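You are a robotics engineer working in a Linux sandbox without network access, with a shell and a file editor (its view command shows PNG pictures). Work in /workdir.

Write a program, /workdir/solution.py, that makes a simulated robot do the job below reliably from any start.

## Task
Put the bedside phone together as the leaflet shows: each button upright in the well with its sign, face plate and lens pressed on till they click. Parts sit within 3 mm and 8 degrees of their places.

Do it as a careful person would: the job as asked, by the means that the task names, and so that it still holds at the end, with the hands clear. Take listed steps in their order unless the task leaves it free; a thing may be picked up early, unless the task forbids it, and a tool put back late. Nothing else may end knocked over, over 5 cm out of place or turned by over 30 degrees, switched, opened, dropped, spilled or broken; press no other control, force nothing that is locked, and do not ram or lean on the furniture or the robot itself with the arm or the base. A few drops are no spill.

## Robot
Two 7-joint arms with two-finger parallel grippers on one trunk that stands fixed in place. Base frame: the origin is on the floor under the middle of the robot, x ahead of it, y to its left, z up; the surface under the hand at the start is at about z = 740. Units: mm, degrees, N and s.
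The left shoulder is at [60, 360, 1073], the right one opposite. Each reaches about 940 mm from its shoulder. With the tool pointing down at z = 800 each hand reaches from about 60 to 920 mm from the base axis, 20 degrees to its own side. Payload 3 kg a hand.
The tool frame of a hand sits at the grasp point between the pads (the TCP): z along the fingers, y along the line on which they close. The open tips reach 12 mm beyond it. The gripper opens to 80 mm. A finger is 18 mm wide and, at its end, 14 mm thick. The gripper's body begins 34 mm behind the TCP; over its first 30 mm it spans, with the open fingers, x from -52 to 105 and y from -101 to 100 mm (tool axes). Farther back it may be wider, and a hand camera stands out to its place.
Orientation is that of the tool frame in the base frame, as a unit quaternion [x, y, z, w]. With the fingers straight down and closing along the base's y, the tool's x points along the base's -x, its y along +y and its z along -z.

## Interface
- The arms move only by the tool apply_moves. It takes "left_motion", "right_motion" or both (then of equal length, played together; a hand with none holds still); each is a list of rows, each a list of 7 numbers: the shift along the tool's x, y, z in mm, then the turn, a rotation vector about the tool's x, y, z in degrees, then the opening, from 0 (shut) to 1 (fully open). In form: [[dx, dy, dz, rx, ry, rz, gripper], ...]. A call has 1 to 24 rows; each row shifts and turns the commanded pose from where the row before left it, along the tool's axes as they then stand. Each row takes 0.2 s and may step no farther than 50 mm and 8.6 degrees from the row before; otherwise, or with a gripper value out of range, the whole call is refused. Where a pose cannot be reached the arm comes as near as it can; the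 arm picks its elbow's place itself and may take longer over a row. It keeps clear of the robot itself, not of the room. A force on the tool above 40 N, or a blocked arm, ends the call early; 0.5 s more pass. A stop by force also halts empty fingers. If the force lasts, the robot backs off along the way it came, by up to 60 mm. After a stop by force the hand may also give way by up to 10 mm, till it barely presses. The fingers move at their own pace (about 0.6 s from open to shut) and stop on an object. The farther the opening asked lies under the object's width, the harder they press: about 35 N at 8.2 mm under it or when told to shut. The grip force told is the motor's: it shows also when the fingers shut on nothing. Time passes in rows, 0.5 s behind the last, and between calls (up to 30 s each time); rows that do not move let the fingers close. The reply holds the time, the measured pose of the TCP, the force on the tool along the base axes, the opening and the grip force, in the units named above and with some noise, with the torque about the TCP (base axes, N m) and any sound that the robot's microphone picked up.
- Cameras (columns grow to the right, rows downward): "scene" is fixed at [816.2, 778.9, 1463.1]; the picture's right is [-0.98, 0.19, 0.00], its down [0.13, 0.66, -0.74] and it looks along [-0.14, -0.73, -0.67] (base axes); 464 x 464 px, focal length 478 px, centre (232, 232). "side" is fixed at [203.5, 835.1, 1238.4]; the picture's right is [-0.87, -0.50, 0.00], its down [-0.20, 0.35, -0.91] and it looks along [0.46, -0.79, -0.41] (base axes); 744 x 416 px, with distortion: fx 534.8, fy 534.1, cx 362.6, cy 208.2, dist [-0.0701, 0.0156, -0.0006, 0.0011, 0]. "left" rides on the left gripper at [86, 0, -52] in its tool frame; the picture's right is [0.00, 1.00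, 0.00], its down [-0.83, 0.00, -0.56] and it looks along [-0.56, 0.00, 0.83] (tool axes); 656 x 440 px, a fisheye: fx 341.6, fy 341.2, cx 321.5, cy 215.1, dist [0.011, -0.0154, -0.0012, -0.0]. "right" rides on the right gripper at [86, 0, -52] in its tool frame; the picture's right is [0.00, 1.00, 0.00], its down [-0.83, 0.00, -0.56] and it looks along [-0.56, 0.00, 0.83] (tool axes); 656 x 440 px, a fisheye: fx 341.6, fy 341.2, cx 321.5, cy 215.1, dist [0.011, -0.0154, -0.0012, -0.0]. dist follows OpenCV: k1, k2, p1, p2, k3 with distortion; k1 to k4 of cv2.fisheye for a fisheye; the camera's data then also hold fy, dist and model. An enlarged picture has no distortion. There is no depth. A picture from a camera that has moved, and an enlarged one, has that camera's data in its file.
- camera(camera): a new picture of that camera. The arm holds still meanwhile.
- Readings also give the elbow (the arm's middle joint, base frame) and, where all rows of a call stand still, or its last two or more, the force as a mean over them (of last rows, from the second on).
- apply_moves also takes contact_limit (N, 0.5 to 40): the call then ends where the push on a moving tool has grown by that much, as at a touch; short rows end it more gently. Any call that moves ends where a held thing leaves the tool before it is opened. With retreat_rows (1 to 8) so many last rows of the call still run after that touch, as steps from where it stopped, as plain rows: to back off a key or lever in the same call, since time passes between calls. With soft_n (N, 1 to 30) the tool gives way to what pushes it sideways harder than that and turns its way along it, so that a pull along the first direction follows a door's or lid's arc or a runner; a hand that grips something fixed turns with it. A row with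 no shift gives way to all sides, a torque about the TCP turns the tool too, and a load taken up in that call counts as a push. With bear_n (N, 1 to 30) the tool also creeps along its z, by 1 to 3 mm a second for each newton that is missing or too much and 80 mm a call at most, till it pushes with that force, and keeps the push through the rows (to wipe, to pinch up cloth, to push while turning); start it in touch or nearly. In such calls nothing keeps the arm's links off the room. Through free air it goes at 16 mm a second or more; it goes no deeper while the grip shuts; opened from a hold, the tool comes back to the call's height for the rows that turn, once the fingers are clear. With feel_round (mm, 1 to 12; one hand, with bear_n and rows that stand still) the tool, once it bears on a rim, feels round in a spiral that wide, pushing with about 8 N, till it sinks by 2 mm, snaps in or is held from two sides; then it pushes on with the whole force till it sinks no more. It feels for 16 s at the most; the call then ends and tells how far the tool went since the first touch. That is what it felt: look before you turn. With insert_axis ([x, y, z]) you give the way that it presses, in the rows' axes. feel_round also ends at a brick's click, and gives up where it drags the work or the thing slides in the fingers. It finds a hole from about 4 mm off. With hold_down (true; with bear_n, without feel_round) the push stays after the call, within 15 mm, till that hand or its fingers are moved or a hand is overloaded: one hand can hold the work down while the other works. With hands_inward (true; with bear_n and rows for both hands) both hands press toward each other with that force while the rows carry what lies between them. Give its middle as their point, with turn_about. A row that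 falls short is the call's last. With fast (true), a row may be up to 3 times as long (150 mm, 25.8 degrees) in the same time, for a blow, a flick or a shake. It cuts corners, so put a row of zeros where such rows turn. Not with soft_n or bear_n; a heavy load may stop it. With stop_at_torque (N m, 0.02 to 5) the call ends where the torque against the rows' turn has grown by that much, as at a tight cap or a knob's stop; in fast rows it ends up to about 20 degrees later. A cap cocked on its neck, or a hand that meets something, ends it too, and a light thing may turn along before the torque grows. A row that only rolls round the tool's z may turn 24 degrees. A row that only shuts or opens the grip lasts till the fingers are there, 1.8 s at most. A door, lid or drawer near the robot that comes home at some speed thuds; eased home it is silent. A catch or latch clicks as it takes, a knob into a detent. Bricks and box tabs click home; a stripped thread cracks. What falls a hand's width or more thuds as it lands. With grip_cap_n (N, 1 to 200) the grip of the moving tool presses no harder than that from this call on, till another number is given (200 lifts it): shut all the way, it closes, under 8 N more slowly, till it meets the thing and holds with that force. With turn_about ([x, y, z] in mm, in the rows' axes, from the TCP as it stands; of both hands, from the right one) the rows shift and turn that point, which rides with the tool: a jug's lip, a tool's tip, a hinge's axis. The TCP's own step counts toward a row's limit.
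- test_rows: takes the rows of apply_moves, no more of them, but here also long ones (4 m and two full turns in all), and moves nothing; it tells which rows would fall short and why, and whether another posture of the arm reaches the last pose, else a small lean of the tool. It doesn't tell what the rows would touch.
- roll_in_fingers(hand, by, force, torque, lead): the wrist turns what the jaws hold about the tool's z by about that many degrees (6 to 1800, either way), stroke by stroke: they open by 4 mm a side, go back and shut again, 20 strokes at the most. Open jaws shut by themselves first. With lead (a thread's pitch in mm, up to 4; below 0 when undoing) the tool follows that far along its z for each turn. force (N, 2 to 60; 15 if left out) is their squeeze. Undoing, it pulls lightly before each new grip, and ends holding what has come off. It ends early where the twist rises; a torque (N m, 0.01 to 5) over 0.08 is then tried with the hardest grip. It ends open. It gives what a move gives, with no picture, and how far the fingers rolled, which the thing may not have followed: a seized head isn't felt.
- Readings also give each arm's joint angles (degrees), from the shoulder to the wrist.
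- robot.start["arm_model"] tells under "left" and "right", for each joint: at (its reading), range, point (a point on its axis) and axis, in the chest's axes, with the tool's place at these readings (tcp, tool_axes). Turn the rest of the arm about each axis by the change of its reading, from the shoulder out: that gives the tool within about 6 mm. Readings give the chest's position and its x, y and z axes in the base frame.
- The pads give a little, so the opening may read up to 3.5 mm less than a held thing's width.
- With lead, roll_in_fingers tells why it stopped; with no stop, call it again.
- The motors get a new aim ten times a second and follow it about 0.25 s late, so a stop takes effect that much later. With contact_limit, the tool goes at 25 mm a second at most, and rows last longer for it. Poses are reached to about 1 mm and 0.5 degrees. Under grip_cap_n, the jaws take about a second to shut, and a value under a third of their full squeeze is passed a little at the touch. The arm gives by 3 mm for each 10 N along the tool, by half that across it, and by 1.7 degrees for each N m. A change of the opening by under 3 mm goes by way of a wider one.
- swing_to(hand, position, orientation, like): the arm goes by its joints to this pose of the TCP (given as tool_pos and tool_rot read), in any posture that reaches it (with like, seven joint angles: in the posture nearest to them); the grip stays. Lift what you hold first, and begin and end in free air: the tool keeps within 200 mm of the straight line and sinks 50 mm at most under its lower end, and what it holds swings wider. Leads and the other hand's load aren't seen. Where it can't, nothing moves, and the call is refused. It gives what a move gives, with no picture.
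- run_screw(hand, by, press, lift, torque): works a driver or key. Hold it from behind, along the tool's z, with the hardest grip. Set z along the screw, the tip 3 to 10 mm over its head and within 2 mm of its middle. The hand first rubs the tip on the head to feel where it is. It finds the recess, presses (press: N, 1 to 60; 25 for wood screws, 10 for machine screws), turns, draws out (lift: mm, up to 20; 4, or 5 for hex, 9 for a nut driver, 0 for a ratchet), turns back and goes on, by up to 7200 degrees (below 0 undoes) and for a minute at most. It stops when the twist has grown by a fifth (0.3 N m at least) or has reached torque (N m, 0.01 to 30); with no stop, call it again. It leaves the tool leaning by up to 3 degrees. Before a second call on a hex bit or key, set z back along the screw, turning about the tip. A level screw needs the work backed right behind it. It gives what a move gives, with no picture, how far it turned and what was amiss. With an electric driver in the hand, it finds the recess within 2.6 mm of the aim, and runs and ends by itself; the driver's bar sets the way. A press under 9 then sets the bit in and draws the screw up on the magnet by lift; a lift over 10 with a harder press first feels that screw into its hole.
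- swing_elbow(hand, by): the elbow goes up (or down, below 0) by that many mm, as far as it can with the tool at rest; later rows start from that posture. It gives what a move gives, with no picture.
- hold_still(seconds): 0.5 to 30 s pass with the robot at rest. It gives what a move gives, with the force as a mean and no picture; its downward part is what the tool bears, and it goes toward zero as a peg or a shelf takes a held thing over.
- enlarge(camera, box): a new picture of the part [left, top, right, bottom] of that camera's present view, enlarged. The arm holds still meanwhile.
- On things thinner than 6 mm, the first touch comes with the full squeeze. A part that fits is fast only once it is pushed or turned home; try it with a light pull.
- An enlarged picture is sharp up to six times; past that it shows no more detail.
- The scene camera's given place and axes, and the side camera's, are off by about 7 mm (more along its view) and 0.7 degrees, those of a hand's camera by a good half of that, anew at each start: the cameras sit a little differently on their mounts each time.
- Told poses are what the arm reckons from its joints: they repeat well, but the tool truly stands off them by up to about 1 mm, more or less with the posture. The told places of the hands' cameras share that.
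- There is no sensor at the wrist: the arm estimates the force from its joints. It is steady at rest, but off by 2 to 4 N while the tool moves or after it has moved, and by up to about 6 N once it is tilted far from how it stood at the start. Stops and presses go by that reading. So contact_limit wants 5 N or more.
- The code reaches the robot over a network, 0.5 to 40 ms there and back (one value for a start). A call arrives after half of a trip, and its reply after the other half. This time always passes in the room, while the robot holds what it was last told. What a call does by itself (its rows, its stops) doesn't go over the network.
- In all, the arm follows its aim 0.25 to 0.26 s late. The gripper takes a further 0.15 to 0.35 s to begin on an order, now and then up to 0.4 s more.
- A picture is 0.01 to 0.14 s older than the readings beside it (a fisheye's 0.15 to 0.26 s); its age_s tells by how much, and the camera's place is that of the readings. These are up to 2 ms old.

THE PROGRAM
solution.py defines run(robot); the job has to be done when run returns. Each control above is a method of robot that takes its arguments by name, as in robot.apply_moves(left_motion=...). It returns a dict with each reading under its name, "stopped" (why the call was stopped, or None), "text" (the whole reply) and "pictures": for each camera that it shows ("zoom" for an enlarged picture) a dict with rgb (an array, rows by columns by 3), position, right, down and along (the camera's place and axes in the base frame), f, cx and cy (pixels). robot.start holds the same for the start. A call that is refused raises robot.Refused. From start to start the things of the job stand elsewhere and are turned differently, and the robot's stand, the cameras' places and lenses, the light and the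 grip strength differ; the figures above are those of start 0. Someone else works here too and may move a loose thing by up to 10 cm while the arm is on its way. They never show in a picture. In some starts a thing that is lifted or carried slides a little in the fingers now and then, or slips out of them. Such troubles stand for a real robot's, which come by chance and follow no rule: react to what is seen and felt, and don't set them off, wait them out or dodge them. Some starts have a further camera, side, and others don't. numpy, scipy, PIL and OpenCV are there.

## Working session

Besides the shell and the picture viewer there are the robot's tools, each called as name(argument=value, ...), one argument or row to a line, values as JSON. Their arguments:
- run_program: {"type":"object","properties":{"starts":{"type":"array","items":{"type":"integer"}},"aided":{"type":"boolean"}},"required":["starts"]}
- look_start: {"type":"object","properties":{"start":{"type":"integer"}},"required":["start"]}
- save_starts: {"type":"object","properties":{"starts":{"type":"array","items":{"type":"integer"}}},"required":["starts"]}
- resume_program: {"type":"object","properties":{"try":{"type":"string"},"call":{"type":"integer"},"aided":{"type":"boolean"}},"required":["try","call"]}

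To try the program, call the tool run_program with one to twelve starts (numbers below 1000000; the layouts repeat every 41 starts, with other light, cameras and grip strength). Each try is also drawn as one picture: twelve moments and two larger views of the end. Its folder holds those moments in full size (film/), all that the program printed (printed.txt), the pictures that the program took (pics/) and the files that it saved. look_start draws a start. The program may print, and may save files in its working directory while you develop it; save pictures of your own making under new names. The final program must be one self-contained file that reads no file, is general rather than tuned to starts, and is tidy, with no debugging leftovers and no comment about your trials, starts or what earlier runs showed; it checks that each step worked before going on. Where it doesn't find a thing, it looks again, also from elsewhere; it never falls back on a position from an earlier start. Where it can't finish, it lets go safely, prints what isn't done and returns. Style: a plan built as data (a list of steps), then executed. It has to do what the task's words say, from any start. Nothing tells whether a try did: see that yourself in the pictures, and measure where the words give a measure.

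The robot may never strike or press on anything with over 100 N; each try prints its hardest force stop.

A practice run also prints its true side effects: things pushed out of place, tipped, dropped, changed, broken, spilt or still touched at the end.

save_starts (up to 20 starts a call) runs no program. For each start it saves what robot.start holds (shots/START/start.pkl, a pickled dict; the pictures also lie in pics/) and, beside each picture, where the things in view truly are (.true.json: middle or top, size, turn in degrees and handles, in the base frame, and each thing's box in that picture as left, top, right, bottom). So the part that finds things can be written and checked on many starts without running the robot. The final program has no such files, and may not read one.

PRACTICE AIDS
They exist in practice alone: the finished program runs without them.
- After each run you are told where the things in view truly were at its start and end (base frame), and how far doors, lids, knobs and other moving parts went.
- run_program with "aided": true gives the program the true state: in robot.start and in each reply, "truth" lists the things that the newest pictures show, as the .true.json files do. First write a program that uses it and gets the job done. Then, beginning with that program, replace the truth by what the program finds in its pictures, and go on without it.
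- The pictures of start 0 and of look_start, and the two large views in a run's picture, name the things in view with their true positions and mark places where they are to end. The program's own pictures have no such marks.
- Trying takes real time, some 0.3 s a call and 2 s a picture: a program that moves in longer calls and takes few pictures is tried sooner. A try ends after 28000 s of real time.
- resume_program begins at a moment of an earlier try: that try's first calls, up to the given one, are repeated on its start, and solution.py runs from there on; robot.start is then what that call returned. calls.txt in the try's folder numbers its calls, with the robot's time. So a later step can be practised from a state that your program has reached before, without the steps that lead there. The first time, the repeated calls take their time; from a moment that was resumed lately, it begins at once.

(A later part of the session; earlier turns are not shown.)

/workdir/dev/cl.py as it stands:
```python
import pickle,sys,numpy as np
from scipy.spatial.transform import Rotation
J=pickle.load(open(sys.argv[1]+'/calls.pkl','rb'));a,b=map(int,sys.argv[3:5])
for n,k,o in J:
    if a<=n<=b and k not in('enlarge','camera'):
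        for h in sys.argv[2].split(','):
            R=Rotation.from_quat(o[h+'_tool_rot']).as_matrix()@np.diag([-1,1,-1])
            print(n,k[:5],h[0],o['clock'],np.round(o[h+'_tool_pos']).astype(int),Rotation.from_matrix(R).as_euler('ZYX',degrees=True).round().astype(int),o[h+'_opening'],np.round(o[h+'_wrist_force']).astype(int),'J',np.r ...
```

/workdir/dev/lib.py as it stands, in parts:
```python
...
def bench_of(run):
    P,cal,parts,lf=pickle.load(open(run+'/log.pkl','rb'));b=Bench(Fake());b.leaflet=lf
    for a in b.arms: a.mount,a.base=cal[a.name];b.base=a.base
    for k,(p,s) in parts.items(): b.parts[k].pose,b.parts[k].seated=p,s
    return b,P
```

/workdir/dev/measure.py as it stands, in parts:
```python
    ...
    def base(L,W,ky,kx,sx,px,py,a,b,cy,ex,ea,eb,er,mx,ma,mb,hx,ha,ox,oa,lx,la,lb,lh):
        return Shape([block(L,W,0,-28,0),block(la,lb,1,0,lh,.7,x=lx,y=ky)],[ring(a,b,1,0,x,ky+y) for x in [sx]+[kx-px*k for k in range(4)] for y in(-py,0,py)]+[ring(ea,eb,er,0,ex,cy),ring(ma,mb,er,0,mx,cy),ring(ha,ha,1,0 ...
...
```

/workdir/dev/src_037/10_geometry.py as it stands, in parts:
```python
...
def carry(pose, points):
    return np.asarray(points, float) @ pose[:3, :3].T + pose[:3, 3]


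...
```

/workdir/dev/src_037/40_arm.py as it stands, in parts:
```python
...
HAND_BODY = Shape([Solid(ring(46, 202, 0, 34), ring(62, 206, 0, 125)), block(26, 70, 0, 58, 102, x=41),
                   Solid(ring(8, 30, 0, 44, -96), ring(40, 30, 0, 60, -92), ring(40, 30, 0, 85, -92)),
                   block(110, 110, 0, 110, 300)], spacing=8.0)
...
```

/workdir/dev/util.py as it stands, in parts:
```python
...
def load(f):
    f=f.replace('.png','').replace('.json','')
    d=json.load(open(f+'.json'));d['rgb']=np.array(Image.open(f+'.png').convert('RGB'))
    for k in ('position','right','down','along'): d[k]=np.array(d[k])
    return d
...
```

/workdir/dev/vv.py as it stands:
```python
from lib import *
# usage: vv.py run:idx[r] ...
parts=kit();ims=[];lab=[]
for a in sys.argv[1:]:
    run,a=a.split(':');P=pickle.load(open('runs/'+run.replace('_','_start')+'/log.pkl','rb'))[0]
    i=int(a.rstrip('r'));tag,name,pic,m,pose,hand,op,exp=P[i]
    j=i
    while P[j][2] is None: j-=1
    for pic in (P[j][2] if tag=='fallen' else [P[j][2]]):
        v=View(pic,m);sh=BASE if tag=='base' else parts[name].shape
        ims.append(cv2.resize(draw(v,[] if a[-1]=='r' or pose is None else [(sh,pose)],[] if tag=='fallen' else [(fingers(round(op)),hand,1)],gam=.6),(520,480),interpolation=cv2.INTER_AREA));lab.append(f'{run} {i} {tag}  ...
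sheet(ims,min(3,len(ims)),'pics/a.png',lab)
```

run_program(
  starts=[1,12,14,20,22,25,33,38],
)

```text
start 1: the program ran to its end; ended at 923 s after 316 calls; force stops 0; side effects: none; picture: runs/039_start1/film.png
truly, at the start (base frame, mm): one button middle [523.0, -199.0, 751.0], turned 26.0 degrees; two button middle [616.0, -290.0, 751.0], turned -46.0 degrees; three button middle [815.0, -274.0, 751.0], turned 54.0 degrees; four button middle [510.0, -111.0, 751.0], turned 74.0 degrees; five button middle [583.0, -80.0, 751.0], turned 161.0 degrees; six button middle [495.0, -256.0, 751.0], turned 53.0 degrees; seven button middle [466.0, -207.0, 751.0], turned -148.0 degrees; eight button middle [452.0, -41.0, 751.0], turned 153.0 degrees; nine button middle [670.0, -237.0, 751.0], turned 16.0 degrees; star button middle [664.0, -183.0, 751.0], turned -11.0 degrees; zero button middle [425.0, -101.0, 751.0], turned 50.0 degrees; hash button middle [431.0, -252.0, 751.0], turned -136.0 degrees; red service button middle [445.0, 171.0, 751.0], turned -7.0 degrees; green service button middle [648.0, -125.0, 751.0], turned -59.0 degrees; blue service button middle [564.0, -293.0, 751.0], turned -123.0 degrees; hook plunger middle [488.0, 178.0, 752.0], turned 161.0 degrees
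truly, at the end (base frame, mm): one button middle [523.0, -199.0, 751.0], turned 26.0 degrees; two button middle [616.0, -290.0, 751.0], turned -46.0 degrees; three button middle [815.0, -274.0, 751.0], turned 54.0 degrees; four button middle [510.0, -111.0, 751.0], turned 74.0 degrees; five button middle [583.0, -80.0, 751.0], turned 161.0 degrees; six button middle [495.0, -256.0, 751.0], turned 53.0 degrees; seven button middle [466.0, -207.0, 751.0], turned -148.0 degrees; eight button middle [452.0, -41.0, 751.0], turned 153.0 degrees; nine button middle [670.0, -237.0, 751.0], turned 16.0 degrees; star button middle [664.0, -183.0, 751.0], turned -11.0 degrees; zero button middle [425.0, -101.0, 751.0], turned 50.0 degrees; hash button middle [431.0, -252.0, 751.0], turned -136.0 degrees; red service button middle [445.0, 171.0, 751.0], turned -7.0 degrees; green service button middle [648.0, -125.0, 751.0], turned -59.0 degrees; blue service button middle [564.0, -293.0, 751.0], turned -123.0 degrees; hook plunger middle [650.0, 134.0, 770.0], turned -179.0 degrees
lay the handset in its cradle: it isn't where it was
lay the handset in its cradle: TEST DROP
lay the handset in its cradle: TEST DROP
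lay the handset in its cradle: TEST DROP
lay the handset in its cradle: TEST DROP

start 12: the program ran to its end; ended at 734 s after 290 calls; force stops 1, the hardest at 40 N; side effects: none; picture: runs/039_start12/film.png
truly, at the start (base frame, mm): one button middle [508.0, -4.0, 751.0], turned -90.0 degrees; two button middle [695.0, -193.0, 751.0], turned 18.0 degrees; three button middle [534.0, -202.0, 751.0], turned -166.0 degrees; four button middle [453.0, -281.0, 751.0], turned 53.0 degrees; five button middle [730.0, -432.0, 751.0], turned -180.0 degrees; six button middle [612.0, -330.0, 751.0], turned 50.0 degrees; seven button middle [605.0, -279.0, 751.0], turned 104.0 degrees; eight button middle [751.0, -263.0, 751.0], turned -79.0 degrees; nine button middle [750.0, -339.0, 751.0], turned -34.0 degrees; star button middle [652.0, -225.0, 751.0], turned 19.0 degrees; zero button middle [485.0, 37.0, 751.0], turned 62.0 degrees; hash button middle [525.0, -160.0, 751.0], turned -114.0 degrees; red service button middle [543.0, -481.0, 751.0], turned 90.0 degrees; green service button middle [517.0, -61.0, 751.0], turned -124.0 degrees; blue service button middle [580.0, -424.0, 751.0], turned -11.0 degrees; hook plunger middle [590.0, -199.0, 752.0], turned -19.0 degrees
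truly, at the end (base frame, mm): one button middle [508.0, -4.0, 751.0], turned -90.0 degrees; two button middle [695.0, -193.0, 751.0], turned 18.0 degrees; three button middle [534.0, -202.0, 751.0], turned -166.0 degrees; four button middle [453.0, -281.0, 751.0], turned 53.0 degrees; five button middle [730.0, -432.0, 751.0], turned -180.0 degrees; six button middle [612.0, -330.0, 751.0], turned 50.0 degrees; seven button middle [605.0, -279.0, 751.0], turned 104.0 degrees; eight button middle [751.0, -263.0, 751.0], turned -79.0 degrees; nine button middle [750.0, -339.0, 751.0], turned -34.0 degrees; star button middle [652.0, -225.0, 751.0], turned 19.0 degrees; zero button middle [485.0, 37.0, 751.0], turned 62.0 degrees; hash button middle [525.0, -160.0, 751.0], turned -114.0 degrees; red service button middle [543.0, -481.0, 751.0], turned 90.0 degrees; green service button middle [517.0, -61.0, 751.0], turned -124.0 degrees; blue service button middle [580.0, -424.0, 751.0], turned -11.0 degrees; hook plunger middle [699.0, 32.0, 770.0], turned -91.0 degrees
set the lens on: the right hand didn't get where it was sent
lay the handset in its cradle: TEST DROP
lay the handset in its cradle: TEST DROP
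lay the handset in its cradle: TEST DROP
lay the handset in its cradle: TEST DROP

start 14: the program ran to its end; ended at 924 s after 314 calls; force stops 0; side effects: none; picture: runs/039_start14/film.png
truly, at the start (base frame, mm): one button middle [464.0, -9.0, 751.0], turned -127.0 degrees; two button middle [554.0, -279.0, 751.0], turned -146.0 degrees; three button middle [510.0, -98.0, 751.0], turned 47.0 degrees; four button middle [607.0, -368.0, 751.0], turned -160.0 degrees; five button middle [447.0, 232.0, 751.0], turned 23.0 degrees; six button middle [519.0, 297.0, 751.0], turned 120.0 degrees; seven button middle [465.0, -279.0, 751.0], turned 91.0 degrees; eight button middle [512.0, 59.0, 751.0], turned -101.0 degrees; nine button middle [592.0, -86.0, 751.0], turned 29.0 degrees; star button middle [470.0, -182.0, 751.0], turned 63.0 degrees; zero button middle [639.0, -148.0, 751.0], turned -19.0 degrees; hash button middle [600.0, -247.0, 751.0], turned -154.0 degrees; red service button middle [540.0, -199.0, 751.0], turned -18.0 degrees; green service button middle [717.0, -212.0, 751.0], turned 19.0 degrees; blue service button middle [447.0, -329.0, 751.0], turned -62.0 degrees; hook plunger middle [671.0, -80.0, 752.0], turned 15.0 degrees
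truly, at the end (base frame, mm): one button middle [464.0, -9.0, 751.0], turned -127.0 degrees; two button middle [554.0, -279.0, 751.0], turned -146.0 degrees; three button middle [510.0, -98.0, 751.0], turned 47.0 degrees; four button middle [607.0, -368.0, 751.0], turned -160.0 degrees; five button middle [447.0, 232.0, 751.0], turned 23.0 degrees; six button middle [519.0, 297.0, 751.0], turned 120.0 degrees; seven button middle [465.0, -279.0, 751.0], turned 91.0 degrees; eight button middle [512.0, 59.0, 751.0], turned -101.0 degrees; nine button middle [592.0, -86.0, 751.0], turned 29.0 degrees; star button middle [470.0, -182.0, 751.0], turned 63.0 degrees; zero button middle [639.0, -148.0, 751.0], turned -19.0 degrees; hash button middle [600.0, -247.0, 751.0], turned -154.0 degrees; red service button middle [540.0, -199.0, 751.0], turned -18.0 degrees; green service button middle [717.0, -212.0, 751.0], turned 19.0 degrees; blue service button middle [447.0, -329.0, 751.0], turned -62.0 degrees; hook plunger middle [701.0, 134.0, 770.0], turned -1.0 degrees
lay the handset in its cradle: TEST DROP
lay the handset in its cradle: TEST DROP
lay the handset in its cradle: TEST DROP
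lay the handset in its cradle: TEST DROP

start 20: the program ran to its end; ended at 1240 s after 441 calls; force stops 0; side effects: pressed on door with the arm or base; picture: runs/039_start20/film.png
truly, at the start (base frame, mm): one button middle [290.0, -156.0, 751.0], turned 135.0 degrees; two button middle [390.0, -186.0, 751.0], turned 148.0 degrees; three button middle [387.0, -279.0, 751.0], turned -152.0 degrees; four button middle [312.0, 78.0, 751.0], turned -111.0 degrees; five button middle [650.0, -260.0, 751.0], turned 12.0 degrees; six button middle [464.0, -314.0, 751.0], turned -104.0 degrees; seven button middle [503.0, -119.0, 751.0], turned 123.0 degrees; eight button middle [477.0, -194.0, 751.0], turned 75.0 degrees; nine button middle [262.0, 62.0, 751.0], turned -17.0 degrees; star button middle [248.0, -114.0, 751.0], turned 176.0 degrees; zero button middle [517.0, -261.0, 751.0], turned -138.0 degrees; hash button middle [288.0, -243.0, 751.0], turned 29.0 degrees; red service button middle [430.0, -135.0, 751.0], turned -89.0 degrees; green service button middle [341.0, -309.0, 751.0], turned 148.0 degrees; blue service button middle [561.0, -345.0, 751.0], turned -125.0 degrees; hook plunger middle [302.0, 149.0, 752.0], turned -114.0 degrees
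truly, at the end (base frame, mm): one button middle [290.0, -156.0, 751.0], turned 135.0 degrees; two button middle [390.0, -186.0, 751.0], turned 148.0 degrees; three button middle [387.0, -279.0, 751.0], turned -152.0 degrees; four button middle [312.0, 78.0, 751.0], turned -111.0 degrees; five button middle [650.0, -260.0, 751.0], turned 12.0 degrees; six button middle [464.0, -314.0, 751.0], turned -104.0 degrees; seven button middle [503.0, -119.0, 751.0], turned 123.0 degrees; eight button middle [477.0, -194.0, 751.0], turned 75.0 degrees; nine button middle [262.0, 62.0, 751.0], turned -17.0 degrees; star button middle [248.0, -114.0, 751.0], turned 176.0 degrees; zero button middle [517.0, -261.0, 751.0], turned -138.0 degrees; hash button middle [288.0, -243.0, 751.0], turned 29.0 degrees; red service button middle [430.0, -135.0, 751.0], turned -89.0 degrees; green service button middle [341.0, -309.0, 751.0], turned 148.0 degrees; blue service button middle [561.0, -345.0, 751.0], turned -125.0 degrees; hook plunger middle [501.0, 85.0, 770.0], turned -92.0 degrees
lay the handset in its cradle: the fingers didn't get it
lay the handset in its cradle: TEST DROP
lay the handset in its cradle: TEST DROP
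lay the handset in its cradle: the fingers didn't get it
lay the handset in its cradle: stopped in row 15 (left hand): the arm was blocked (hand on something outside); the commanded pose is now the measured one
lay the handset in its cradle: stopped in row 15 (left hand): the arm was blocked (hand on something outside); the commanded pose is now the measured one
lay the handset in its cradle: stopped in row 15 (left hand): the arm was blocked (hand on something outside); the commanded pose is now the measured one
lay the handset in its cradle: stopped in row 15 (left hand): the arm was blocked (hand on something outside); the commanded pose is now the measured one
lay the handset in its cradle: TEST it wasn't found
not done: lay the handset in its cradle

start 22: the program ran to its end; ended at 731 s after 265 calls; force stops 0; side effects: none; picture: runs/039_start22/film.png
truly, at the start (base frame, mm): one button middle [528.0, -261.0, 751.0], turned 13.0 degrees; two button middle [668.0, -130.0, 751.0], turned -49.0 degrees; three button middle [776.0, -191.0, 751.0], turned 138.0 degrees; four button middle [711.0, -68.0, 751.0], turned -114.0 degrees; five button middle [488.0, -38.0, 751.0], turned -162.0 degrees; six button middle [451.0, 21.0, 751.0], turned -94.0 degrees; seven button middle [559.0, -349.0, 751.0], turned 93.0 degrees; eight button middle [689.0, -344.0, 751.0], turned -20.0 degrees; nine button middle [831.0, -313.0, 751.0], turned 63.0 degrees; star button middle [529.0, -222.0, 751.0], turned 20.0 degrees; zero button middle [582.0, -218.0, 751.0], turned 127.0 degrees; hash button middle [483.0, -127.0, 751.0], turned 68.0 degrees; red service button middle [757.0, -97.0, 751.0], turned -12.0 degrees; green service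 button middle [482.0, 272.0, 751.0], turned 11.0 degrees; blue service button middle [538.0, -5.0, 751.0], turned 93.0 degrees; hook plunger middle [796.0, 193.0, 752.0], turned -104.0 degrees
truly, at the end (base frame, mm): one button middle [528.0, -261.0, 751.0], turned 13.0 degrees; two button middle [668.0, -130.0, 751.0], turned -49.0 degrees; three button middle [776.0, -191.0, 751.0], turned 138.0 degrees; four button middle [711.0, -68.0, 751.0], turned -114.0 degrees; five button middle [488.0, -38.0, 751.0], turned -162.0 degrees; six button middle [451.0, 21.0, 751.0], turned -94.0 degrees; seven button middle [559.0, -349.0, 751.0], turned 93.0 degrees; eight button middle [689.0, -344.0, 751.0], turned -20.0 degrees; nine button middle [831.0, -313.0, 751.0], turned 63.0 degrees; star button middle [529.0, -222.0, 751.0], turned 20.0 degrees; zero button middle [582.0, -218.0, 751.0], turned 127.0 degrees; hash button middle [483.0, -127.0, 751.0], turned 68.0 degrees; red service button middle [757.0, -97.0, 751.0], turned -12.0 degrees; green service button middle [482.0, 272.0, 751.0], turned 11.0 degrees; blue service button middle [538.0, -5.0, 751.0], turned 93.0 degrees; hook plunger middle [700.0, 134.0, 770.0], turned -89.0 degrees
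lay the handset in its cradle: TEST DROP
lay the handset in its cradle: TEST DROP
lay the handset in its cradle: TEST DROP
lay the handset in its cradle: TEST DROP

start 25: the program ran to its end; ended at 662 s after 215 calls; force stops 0; side effects: none; picture: runs/039_start25/film.png
truly, at the start (base frame, mm): one button middle [613.0, -16.0, 751.0], turned 30.0 degrees; two button middle [722.0, 18.0, 751.0], turned -42.0 degrees; three button middle [630.0, -91.0, 751.0], turned 72.0 degrees; four button middle [542.0, 173.0, 751.0], turned -119.0 degrees; five button middle [648.0, -237.0, 751.0], turned -4.0 degrees; six button middle [596.0, -258.0, 751.0], turned -157.0 degrees; seven button middle [768.0, -242.0, 751.0], turned 143.0 degrees; eight button middle [542.0, 106.0, 751.0], turned -51.0 degrees; nine button middle [835.0, -159.0, 751.0], turned -59.0 degrees; star button middle [718.0, -285.0, 751.0], turned 80.0 degrees; zero button middle [643.0, -155.0, 751.0], turned 22.0 degrees; hash button middle [592.0, -215.0, 751.0], turned -67.0 degrees; red service button middle [565.0, -125.0, 751.0], turned 7.0 degrees; green service button middle [524.0, 286.0, 751.0], turned 111.0 degrees; blue service button middle [811.0, 27.0, 751.0], turned 87.0 degrees; hook plunger middle [550.0, 45.0, 752.0], turned -15.0 degrees
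truly, at the end (base frame, mm): one button middle [613.0, -16.0, 751.0], turned 30.0 degrees; two button middle [722.0, 18.0, 751.0], turned -42.0 degrees; three button middle [630.0, -91.0, 751.0], turned 72.0 degrees; four button middle [542.0, 173.0, 751.0], turned -119.0 degrees; five button middle [648.0, -237.0, 751.0], turned -4.0 degrees; six button middle [596.0, -258.0, 751.0], turned -157.0 degrees; seven button middle [768.0, -242.0, 751.0], turned 143.0 degrees; eight button middle [542.0, 106.0, 751.0], turned -51.0 degrees; nine button middle [835.0, -159.0, 751.0], turned -59.0 degrees; star button middle [718.0, -285.0, 751.0], turned 80.0 degrees; zero button middle [643.0, -155.0, 751.0], turned 22.0 degrees; hash button middle [592.0, -215.0, 751.0], turned -67.0 degrees; red service button middle [565.0, -125.0, 751.0], turned 7.0 degrees; green service button middle [524.0, 286.0, 751.0], turned 111.0 degrees; blue service button middle [811.0, 27.0, 751.0], turned 87.0 degrees; hook plunger middle [749.0, 234.0, 770.0], turned -90.0 degrees
lay the handset in its cradle: TEST DROP
lay the handset in its cradle: no hand can pick it up
lay the handset in its cradle: no hand can pick it up
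lay the handset in its cradle: no hand can pick it up
lay the handset in its cradle: no hand can pick it up
lay the handset in its cradle: no hand can pick it up
lay the handset in its cradle: no hand can pick it up
lay the handset in its cradle: no hand can pick it up
lay the handset in its cradle: no hand can pick it up
not done: lay the handset in its cradle

start 33: the program ran to its end; ended at 627 s after 255 calls; force stops 0; side effects: none; picture: runs/039_start33/film.png
truly, at the start (base frame, mm): one button middle [788.0, -447.0, 751.0], turned 155.0 degrees; two button middle [616.0, -342.0, 751.0], turned 112.0 degrees; three button middle [668.0, -200.0, 751.0], turned 143.0 degrees; four button middle [470.0, -95.0, 751.0], turned 177.0 degrees; five button middle [446.0, -349.0, 751.0], turned 144.0 degrees; six button middle [582.0, -177.0, 751.0], turned 25.0 degrees; seven button middle [695.0, -318.0, 751.0], turned 150.0 degrees; eight button middle [536.0, -233.0, 751.0], turned -169.0 degrees; nine button middle [798.0, -276.0, 751.0], turned -117.0 degrees; star button middle [455.0, -141.0, 751.0], turned -145.0 degrees; zero button middle [521.0, -31.0, 751.0], turned 44.0 degrees; hash button middle [731.0, -202.0, 751.0], turned 117.0 degrees; red service button middle [527.0, -482.0, 751.0], turned -100.0 degrees; green service button middle [738.0, -254.0, 751.0], turned 47.0 degrees; blue service button middle [504.0, -193.0, 751.0], turned 148.0 degrees; hook plunger middle [623.0, -193.0, 752.0], turned 169.0 degrees
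truly, at the end (base frame, mm): one button middle [788.0, -447.0, 751.0], turned 155.0 degrees; two button middle [616.0, -342.0, 751.0], turned 112.0 degrees; three button middle [668.0, -200.0, 751.0], turned 143.0 degrees; four button middle [470.0, -95.0, 751.0], turned 177.0 degrees; five button middle [446.0, -349.0, 751.0], turned 144.0 degrees; six button middle [582.0, -177.0, 751.0], turned 25.0 degrees; seven button middle [695.0, -318.0, 751.0], turned 150.0 degrees; eight button middle [536.0, -233.0, 751.0], turned -169.0 degrees; nine button middle [798.0, -276.0, 751.0], turned -117.0 degrees; star button middle [455.0, -141.0, 751.0], turned -145.0 degrees; zero button middle [521.0, -31.0, 751.0], turned 44.0 degrees; hash button middle [731.0, -202.0, 751.0], turned 117.0 degrees; red service button middle [527.0, -482.0, 751.0], turned -100.0 degrees; green service button middle [738.0, -254.0, 751.0], turned 47.0 degrees; blue service button middle [504.0, -193.0, 751.0], turned 148.0 degrees; hook plunger middle [700.0, 34.0, 770.0], turned 90.0 degrees
lay the handset in its cradle: TEST DROP
lay the handset in its cradle: TEST DROP
lay the handset in its cradle: TEST DROP
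lay the handset in its cradle: it wasn't found
not done: lay the handset in its cradle

start 38: the program ran to its end; ended at 412 s after 191 calls; force stops 1, the hardest at 40 N; side effects: none; picture: runs/039_start38/film.png
truly, at the start (base frame, mm): one button middle [705.0, -130.0, 751.0], turned -9.0 degrees; two button middle [515.0, -110.0, 751.0], turned 167.0 degrees; three button middle [621.0, -318.0, 751.0], turned 126.0 degrees; four button middle [593.0, -240.0, 751.0], turned -55.0 degrees; five button middle [523.0, 65.0, 751.0], turned -98.0 degrees; six button middle [709.0, -225.0, 751.0], turned 156.0 degrees; seven button middle [763.0, -179.0, 751.0], turned -112.0 degrees; eight button middle [509.0, -210.0, 751.0], turned 74.0 degrees; nine button middle [811.0, -304.0, 751.0], turned -166.0 degrees; star button middle [765.0, -273.0, 751.0], turned -155.0 degrees; zero button middle [830.0, -204.0, 751.0], turned 4.0 degrees; hash button middle [543.0, -51.0, 751.0], turned -73.0 degrees; red service button middle [579.0, 30.0, 751.0], turned -117.0 degrees; green service button middle [567.0, -184.0, 751.0], turned -2.0 degrees; blue service button middle [581.0, -342.0, 751.0], turned 80.0 degrees; hook plunger middle [582.0, 108.0, 752.0], turned 81.0 degrees
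truly, at the end (base frame, mm): one button middle [705.0, -130.0, 751.0], turned -9.0 degrees; two button middle [515.0, -110.0, 751.0], turned 167.0 degrees; three button middle [621.0, -318.0, 751.0], turned 126.0 degrees; four button middle [593.0, -240.0, 751.0], turned -55.0 degrees; five button middle [523.0, 65.0, 751.0], turned -98.0 degrees; six button middle [709.0, -225.0, 751.0], turned 156.0 degrees; seven button middle [763.0, -179.0, 751.0], turned -112.0 degrees; eight button middle [509.0, -210.0, 751.0], turned 74.0 degrees; nine button middle [811.0, -304.0, 751.0], turned -166.0 degrees; star button middle [765.0, -273.0, 751.0], turned -155.0 degrees; zero button middle [830.0, -204.0, 751.0], turned 4.0 degrees; hash button middle [543.0, -51.0, 751.0], turned -73.0 degrees; red service button middle [579.0, 30.0, 751.0], turned -117.0 degrees; green service button middle [567.0, -184.0, 751.0], turned -2.0 degrees; blue service button middle [581.0, -342.0, 751.0], turned 80.0 degrees; hook plunger middle [750.0, 84.0, 770.0], turned 89.0 degrees
lay the handset in its cradle: TEST DROP
lay the handset in its cradle: it wasn't found
not done: lay the handset in its cradle
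```

```bash
cd /workdir; cat > dev/hs.py <<'E'
import glob,re,sys
for r in sorted(glob.glob(sys.argv[1])):
    L=[l for l in open(r+'/log.txt').read().split('\n') if l.startswith(sys.argv[2] if len(sys.argv)>2 else 'handset')]
    print(r[5:])
    for l in L:
        l=re.sub(r'^\D+ @','@',l);l=re.sub(r'(?<!\d)0\.','.',l);l=re.sub(r'((pick|seat|held|base)#\d+ \S+?)\[.*?\]',r'\1',l);l=re.sub(r' n:\S+| grip \S+| rebase \S+| (held|base)#\d+ \S+| down 0','',l).replace('fallen','f').replace('!! TEST DROP','DROP').replace(' lean ','L')
        print('  ',l[:230])
E
python dev/hs.py 'runs/039_*'
```

```text
039_start1
   @120 l [0 10] w38 pick#16 .17 !! it isn't where it was f#17 .53[-146 265 20]L1 f#18 .57[-148 266 20]L0
   @135 l [0 10] w38 pick#19 .60 DROP seat#20 .21 f#21 .53[-65 149 21]L1 f#22 .59[-64 150 20]L0
   @156 l [0 10] w38 pick#23 .63 DROP seat#24 .21 f#25 .47[-38 202 20]L179 f#26 .45[-36 202 20]L180
   @177 l [-90 -31] wNone pick#27 .58 [.0 -.2 .2] reset False f#28 .49[41 122 25]L102 f#29 .46[42 122 25]L102
   @199 l [-133 -32] wNone pick#30 .60 [-.2 .2 .4] f#31 .55[-168 280 19]L1 f#32 .54[-168 280 20]L0
   @218 l [180 10] w38 reset False pick#33 .73 DROP seat#34 .22 f#35 .54[-33 170 20]L179 f#36 .50[-31 171 21]L180
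   @242 l [90 53] wNone pick#37 .47 [.1 -.3 -.3] f#38 .45[-39 122 25]L99 f#39 .44[-39 122 26]L98
   @261 l [-133 -28] wNone pick#40 .58 [-.2 .0 .3] f#41 .53[-168 276 19]L1 f#42 .56[-169 276 20]L0
   @279 l [180 10] w38 reset False pick#43 .72 DROP seat#44 .21 f#45 .53[-64 156 20]L1 f#46 .53[-63 157 21]L0
   @303 l [0 10] w38 pick#47 .68 [.2 -.5 .2] seat#50 .59
039_start12
   @150 l [0 0] w38 pick#19 .73 DROP f#20 .34[131 71 40]L56 f#21 .18[130 88 60]L67 large .50 .59 .58 .48
   @174 l [0 0] w38 pick#22 .67 DROP seat#23 .18 f#24 .43[8 71 49]L1 f#25 .50[8 71 50]L0
   @195 l [1 -0] wNone STAGE[-15 195] pick#26 .66 [-.2 -.1 -.2] f#27 .53[-14 196 17]L0 f#28 .60[-14 196 19]L0
   @213 l [0 0] w38 pick#29 .69 <<219 stopped in row 15 (left hand): the force on the tool passed its limit at 40 N (the readings are from after the stop); the commande>> DROP seat#30 .17 f#31 .50[1 75 46]L16 f#32 .52[1 75 47]L16
   @234 l [-179 0] wNone STAGE[-90 195] pick#33 .57 [.3 -.1 .6] f#34 .53[-89 194 18]L0 f#35 .61[-89 194 20]L0
   @253 l [180 0] w38 pick#36 .74 DROP reset False f#37 .56[-54 176 18]L1 f#38 .61[-55 176 20]L0
   @275 l [0 0] w38 pick#39 .71 [.1 -.1 .6] seat#42 .65
039_start14
   @122 l [0 0] w38 pick#16 .76 DROP seat#17 .20 f#18 .29[-22 104 75]L100 large .42 .33 .53 .50 seat#19 .17 f#20 .35[15 260 24]L21 f#21 .62[19 264 19]L0
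   @152 l [0 0] w38 pick#22 .80 DROP seat#23 .22 f#24 .27[-15 252 47]L2 large .33 .42 .56 .51
   @172 l [0 0] w38 pick#25 .79 DROP seat#26 .23 f#27 .30[-28 220 26]L3 seat#28 .17 f#29 .35[-28 218 28]L172 f#30 .52[-28 220 20]L180
   @201 l [-90 -31] wNone pick#31 .59 [.8 .2 -.1] f#32 .58[-39 121 22]L102 f#33 .54[-39 121 23]L102
   @219 l [-136 -32] wNone pick#34 .69 [.2 .1 .6] f#35 .59[-50 189 19]L1 f#36 .57[-50 190 19]L0
   @238 l [0 0] w38 pick#37 .72 DROP seat#38 .21 f#39 .55[-35 196 18]L180 f#40 .53[-35 196 20]L180
   @259 l [-90 -31] wNone pick#41 .57 [-.0 .0 .1] f#42 .59[40 120 23]L102 f#43 .52[40 121 24]L101
   @278 l [-178 -31] wNone pick#44 .64 [-.2 .3 .7] reset False f#45 .57[-51 193 18]L1 f#46 .58[-51 194 20]L1
   @300 l [180 0] w38 pick#47 .78 [-.3 .6 -.1] seat#50 .73
039_start20
   @208 l [45 46] w38 STAGE[-165 195] pick#16 .71 <<212 {'left hand out of reach, approached as far as the arm can': "row 6 (row 6: the arm would meet the robot's body; short by 4.0 mm and .0 degrees)"}>> !! the fingers didn't get it
   @225 l [45 46] w38 STAGE[-165 195] pick#19 .73 [.6 .7 .4] seat#21 .73
   @238 r [0 -10] w38 pick#22 .78 DROP seat#23 .20 f#24 .54[-82 135 19]L0 f#25 .59[-82 134 20]L0
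   @261 l [0 10] w38 pick#26 .71 DROP seat#27 .15 f#28 .59[-22 113 41]L68 f#29 .60[-22 113 42]L68
   @282 r [88 -13] wNone STAGE[-165 195] pick#30 .59 !! the fingers didn't get it f#31 .53[-37 135 40]L106 f#32 .22[-37 134 42]L103 large .35 .36 .35 .36 f#33 .56[-37 134 40]L107 f#34 .27[-36 134 41]L106 f#35 .36[-254 -78 40]L9 f#36 
039_start22
   @114 l [180 0] w38 pick#16 .73 DROP f#17 .52[37 260 17]L1 f#18 .55[37 260 18]L0
   @133 l [180 0] w38 pick#19 .72 DROP f#20 .55[73 170 17]L180 f#21 .50[72 171 20]L180
   @152 l [90 53] wNone pick#22 .37 [.3 .1 .1] f#23 .51[-39 122 23]L104 f#24 .48[-39 122 24]L104
   @171 l [-134 -34] wNone pick#25 .47 [.4 -.3 .2] f#26 .55[-86 183 18]L1 f#27 .56[-86 184 19]L0
   @189 l [180 0] w38 reset False pick#28 .70 DROP seat#29 .18 f#30 .47[0 73 46]L13 f#31 .52[0 73 47]L13
   @214 l [-0 1] wNone STAGE[0 195] pick#32 .58 [-.3 .4 .6] f#33 .53[-1 198 18]L0 f#34 .59[-1 198 19]L0
   @232 l [0 0] w38 pick#35 .70 DROP seat#36 .22 f#37 .00 large .52 .40 .54 .47
   @252 l [0 0] w38 pick#38 .68 [.3 -.2 .3] seat#41 .68
039_start25
   @112 l [0 0] w38 pick#16 .59 DROP seat#17 .20 f#18 .53[18 167 18]L180 f#19 .50[18 167 20]L180 !! no hand can pick it up f#20 .53[19 167 18]L180 f#21 .50[18 167 20]L180 !! no hand can pick it up f#22 .52[19 167 18]L180 f#23 .51[18 
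039_start33
   @121 l [0 0] w38 pick#16 .68 DROP f#17 .55[-32 242 18]L1 f#18 .54[-32 242 20]L1
   @141 l [0 0] w38 pick#19 .68 DROP seat#20 .22 f#21 .52[-19 183 18]L1 f#22 .58[-20 183 19]L0
   @162 l [0 0] w38 pick#23 .69 DROP seat#24 .22 f#25 .48[-13 229 22]L90 f#26 .29[-18 231 29]L92 seat#27 .19 f#28 .61[-13 229 22]L90 f#29 .28[-18 229 27]L95 seat#30 .18 f#31 .32[-244 -74 38]L122 f#32 .15[-250 -66 59]L124 large .33 .2
039_start38
   @118 l [0 0] w38 pick#16 .68 <<124 stopped in row 19 (left hand): the force on the tool passed its limit at 40 N (the readings are from after the stop); the commande>> DROP seat#17 .18 f#18 .29[-15 -45 62]L96 seat#19 .16 f#20 .00 
```

```bash
cd /workdir; tail -3 runs/039_start20/log.txt | cut -c1-1500 | sed -E 's/ n:\S+//g'; N=$(grep -o "<<[0-9]* stopped in row 15" runs/039_start20/log.txt | head -1 | grep -o "[0-9]*" | head -1); python dev/cl.py runs/039_start20 left $((N-4)) $((N+2)); python dev/vv.py 039_20:28 039_20:32 039_33:25 039_33:26 039_38:18 039_22:37; tail -2 runs/039_start38/log.txt | cut -c200-700
```

```text
handset @261 l [0 10] w38 pick#26 0.71[0.4 -0.6 0.5 -0.2 -0.1 0.0] grip 37.30 !! TEST DROP rebase 0.75 seat#27 0.15[-1.8 1.1 -0.5 0.2 0.8 -0.4] fallen#28 0.59[-22 113 41] lean 68 fallen#29 0.60[-22 113 42] lean 68
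handset @282 r [88 -13] wNone STAGE[-165 195] pick#30 0.59[-1.9 -0.0 -0.7 -0.1 -0.4 0.2] grip 0.00 !! the fingers didn't get it rebase 0.66 fallen#31 0.53[-37 135 40] lean 106 fallen#32 0.22[-37 134 42] lean 103 large 0.35 0.36 0.35 0.36 fallen#33 0.56[-37 134 40] lean 107 fallen#34 0.27[-36 134 41] lean 106 fallen#35 0.36[-254 -78 40] lean 9 fallen#36 0.21[-264 -100 22] lean 17 <<327 {'hardest press of base, trunk or arm so far': '96 N'}>> <<327 stopped in row 15 (left hand): the arm was blocked (hand on something outside); the commanded pose is now the measured one>> !! stopped in row 15 (left hand): the arm was blocked (hand on something outside); the commanded pose is now the measured one <<328 {'hardest press of base, trunk or arm so far': '96 N'}>> rebase 0.76 <<330 {'hardest press of base, trunk or arm so far': '96 N'}>> <<332 {'hardest press of base, trunk or arm so far': '96 N'}>> fallen#37 0.52[-38 135 41] lean 105 <<334 {'hardest press of base, trunk or arm so far': '96 N'}>> <<336 {'hardest press of base, trunk or arm so far': '96 N'}>> fallen#38 0.39[-39 134 43] lean 106 <<338 {'hardest press of base, trunk or arm so far': '96 N'}>> large 0.35 0.36 0.36 0.36 <<341 {'hardest press of base, trunk or arm so far': '96 N'}>> <<343 {'hardest press of base, trunk or arm so far': '96 N'}>> fallen#39 0.54[-38 134 40] lean 107 <<345 {'hardest press of base, trunk or arm so far': '96 N'}>> <<347 {'hardest press of base, trunk or arm so far': '96 N'}>> fallen#40 0.27[-40 132
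end @441
323 apply l 735.5 [ 418   89 1058] [50  5  0] 79.9 [ 1 -2  0] J [ 48 -16 -12 138   2  58  85] E [  65  380 1399]
325 apply l 738.6 [252 242 911] [ 0 26  0] 79.9 [ 2 -1  0] J [ 50 -30 -30 170  -4  60  29] E [  29  463 1381]
327 apply l 744.0 [740 446 929] [ 0 11  0] 79.9 [ 1 -1 -1] J [ 19  45 -36  80  24  74 -20] E [ 332  317 1249]
328 apply l 748.0 [453  20 993] [0 5 0] 79.9 [ 1 -2  0] J [ 60   3 -20 127   5  55  37] E [ 131  294 1385]
 the commande>> !! TEST DROP rebase 0.67 seat#17 0.18[0.3 0.5 0.2 0.9 -0.2 -0.2] fallen#18 0.29[-15 -45 62] lean 96 seat#19 0.16[2.0 -0.6 0.0 -0.1 0.2 -0.8] fallen#20 0.00 seat#21 0.17[0.8 -1.6 0.0 -0.2 0.3 -0.5] fallen#22 0.29[-230 -199 66] lean 18 large 0.30 0.32 0.33 0.13 large 0.26 0.32 0.13 0.13 !! it wasn't found
```

View /workdir/pics/a.png

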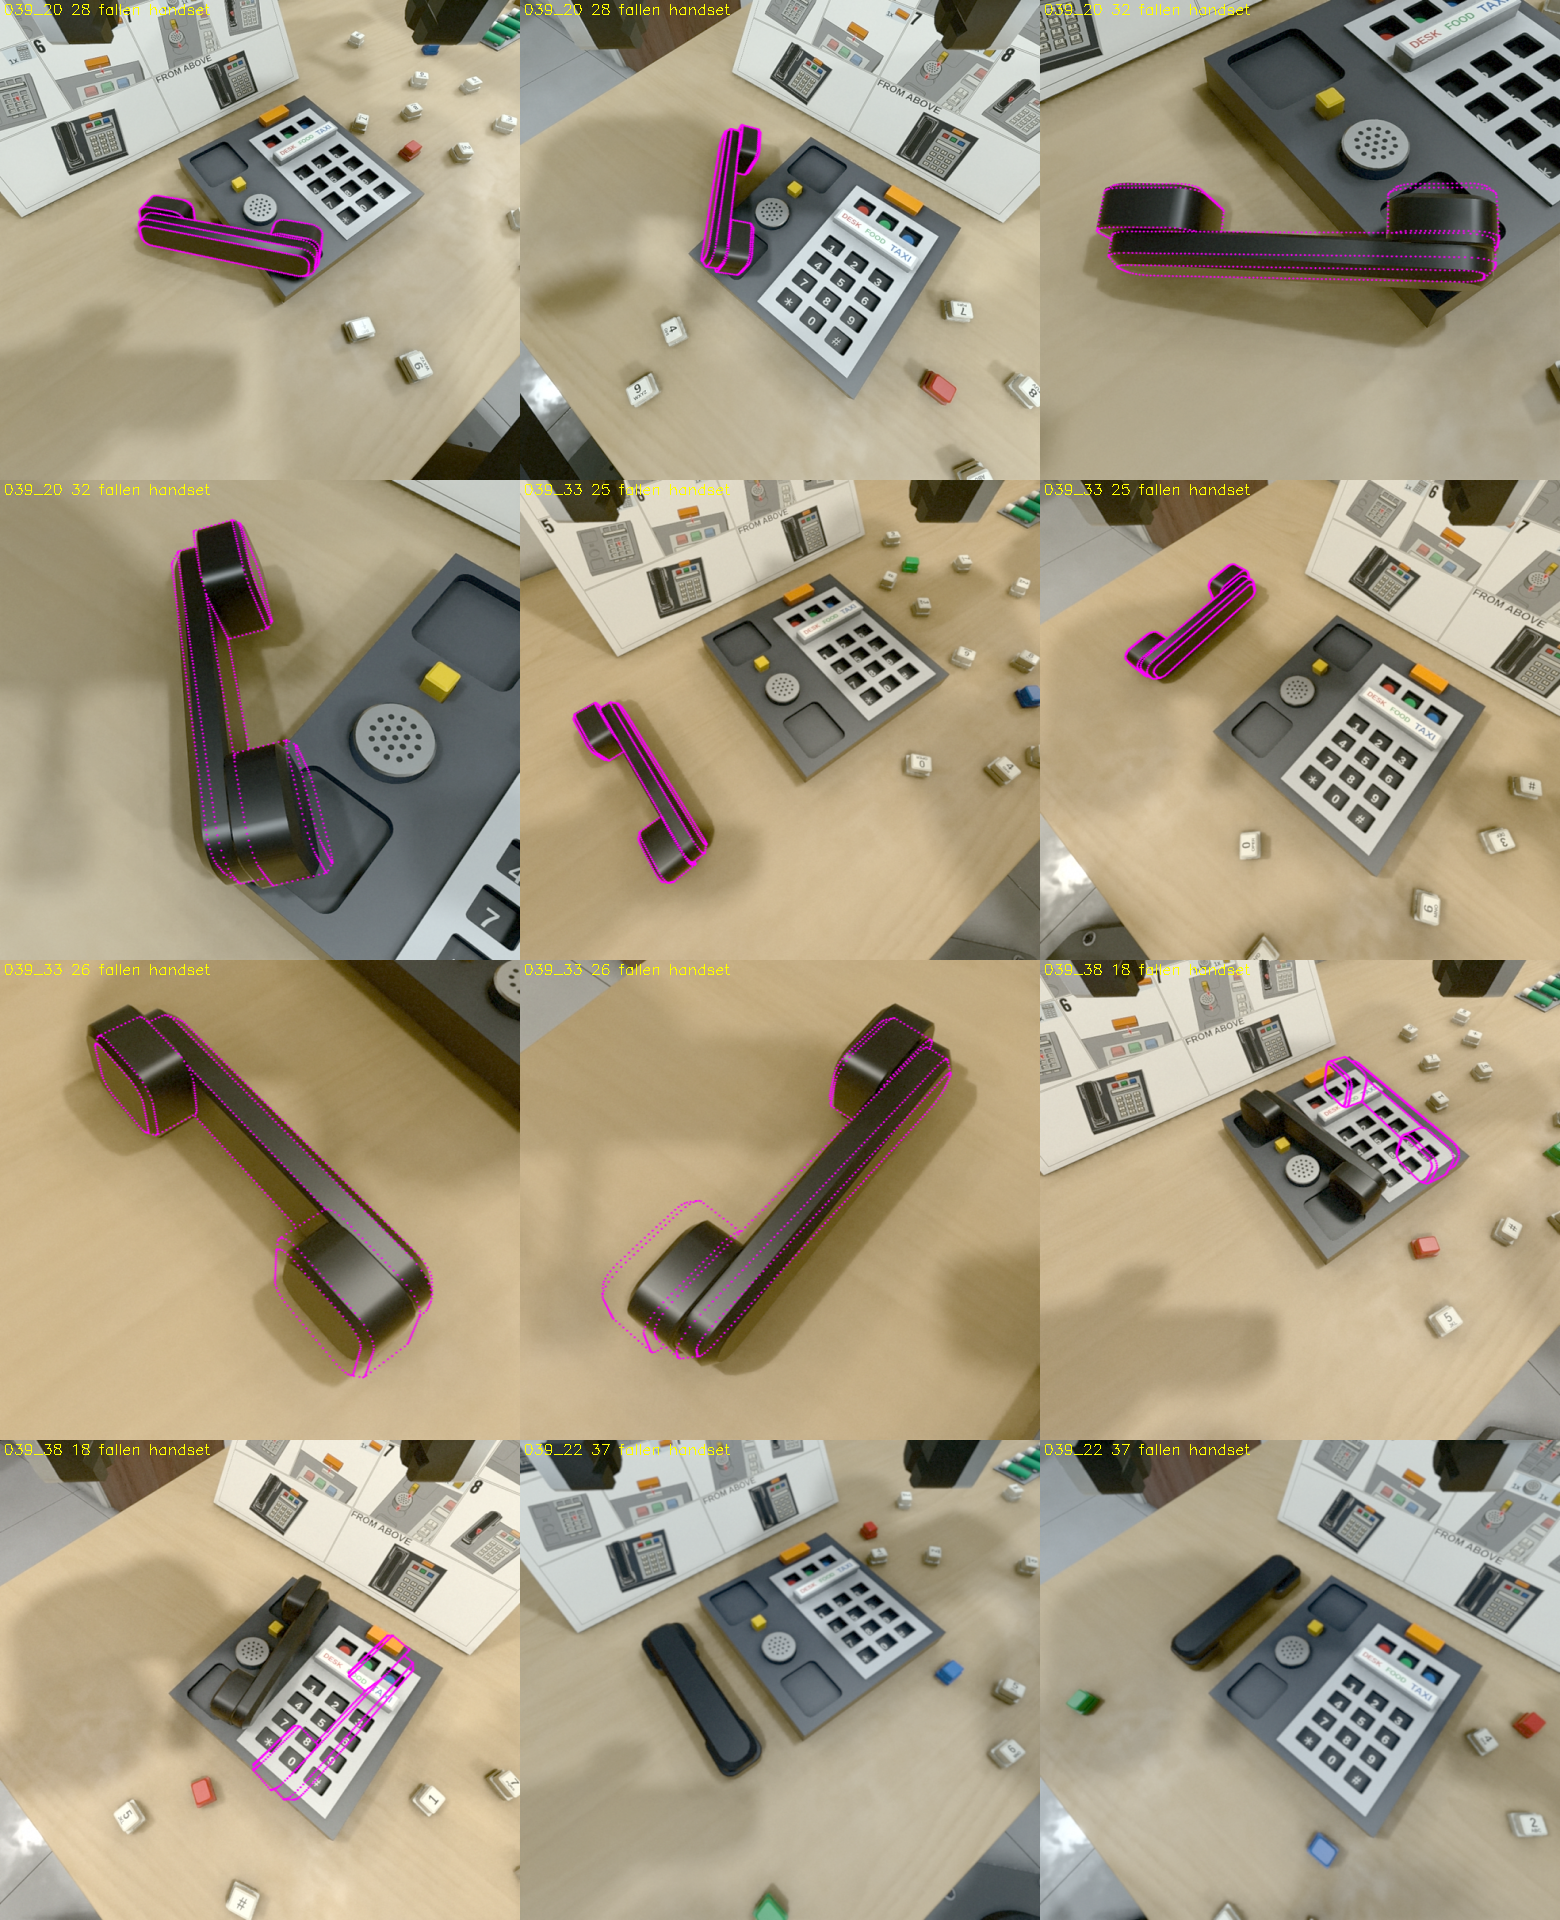

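```bash
cd /workdir; cat > dev/w1.py <<'E'
from lib import *
for r in sorted(glob.glob('runs/03[2379]_*')):
    if not os.path.exists(r+'/calls.pkl'): continue
    b,P=bench_of(r);J=pickle.load(open(r+'/calls.pkl','rb'));m=[];ys=[]
    for n,k,o in J:
        for a in b.arms:
            if a.name+'_tool_pos' in o:
                a.reply=o;p=carry(a.pose,HAND_BODY.corners);m.append((p[:,0].max(),n));ys+=[p[:,1].min(),p[:,1].max()]
    print(r[5:],int(b.base[0,3]),int(b.leaflet[0,3]-b.base[0,3]),int(max(m)[0]-b.base[0,3]),int(min(ys)-b.base[1,3]),int(max(ys)-b.base[1,3]),end=' | ')
E
python dev/w1.py; grep -o " n:None[0-9.]*" runs/039_start20/log.txt | tr -d '\n'; ls runs/039_start20/pics | head -3
```

```text
032_start20 474 153 284 -664 623 | 032_start26 674 158 215 -663 624 | 032_start27 824 164 72 -714 573 | 032_start28 675 161 214 -664 622 | 032_start29 725 143 223 -663 624 | 032_start30 776 130 156 -714 572 | 032_start31 674 153 211 -815 474 | 032_start32 676 141 190 -663 625 | 033_start22 674 162 262 -714 574 | 033_start27 792 199 158 -716 574 | 033_start33 676 160 219 -615 674 | 033_start34 775 136 153 -761 528 | 033_start35 673 153 218 -614 672 | 033_start36 624 150 246 -762 524 | 033_start37 724 144 209 -715 572 | 033_start38 725 160 209 -664 623 | 033_start39 725 146 251 -663 623 | 033_start40 725 164 221 -764 523 | 037_start123 725 153 199 -713 574 | 037_start124 624 149 288 -714 574 | 037_start125 625 125 218 -714 573 | 037_start126 725 134 239 -764 524 | 037_start127 725 131 222 -663 623 | 037_start128 774 152 175 -664 624 | 037_start129 624 155 246 -766 523 | 037_start130 774 150 156 -765 523 | 037_start131 774 133 179 -713 574 | 037_start132 774 147 160 -764 524 | 037_start133 772 154 211 -664 624 | 037_start134 674 157 309 -764 523 | 039_start1 624 146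 219 -714 572 | 039_start12 672 170 207 -612 676 | 039_start14 675 154 229 -715 573 | 039_start20 474 153 376 -664 623 | 039_start22 674 162 216 -713 574 | 039_start25 724 145 189 -814 515 | 039_start33 676 160 190 -613 674 | 039_start38 725 160 160 -664 622 |  n:None.52 n:None.55 n:None.51 n:None.50 n:None.52 n:None.53 n:None.57 n:None.51000_left.json
000_left.png
000_right.json
```

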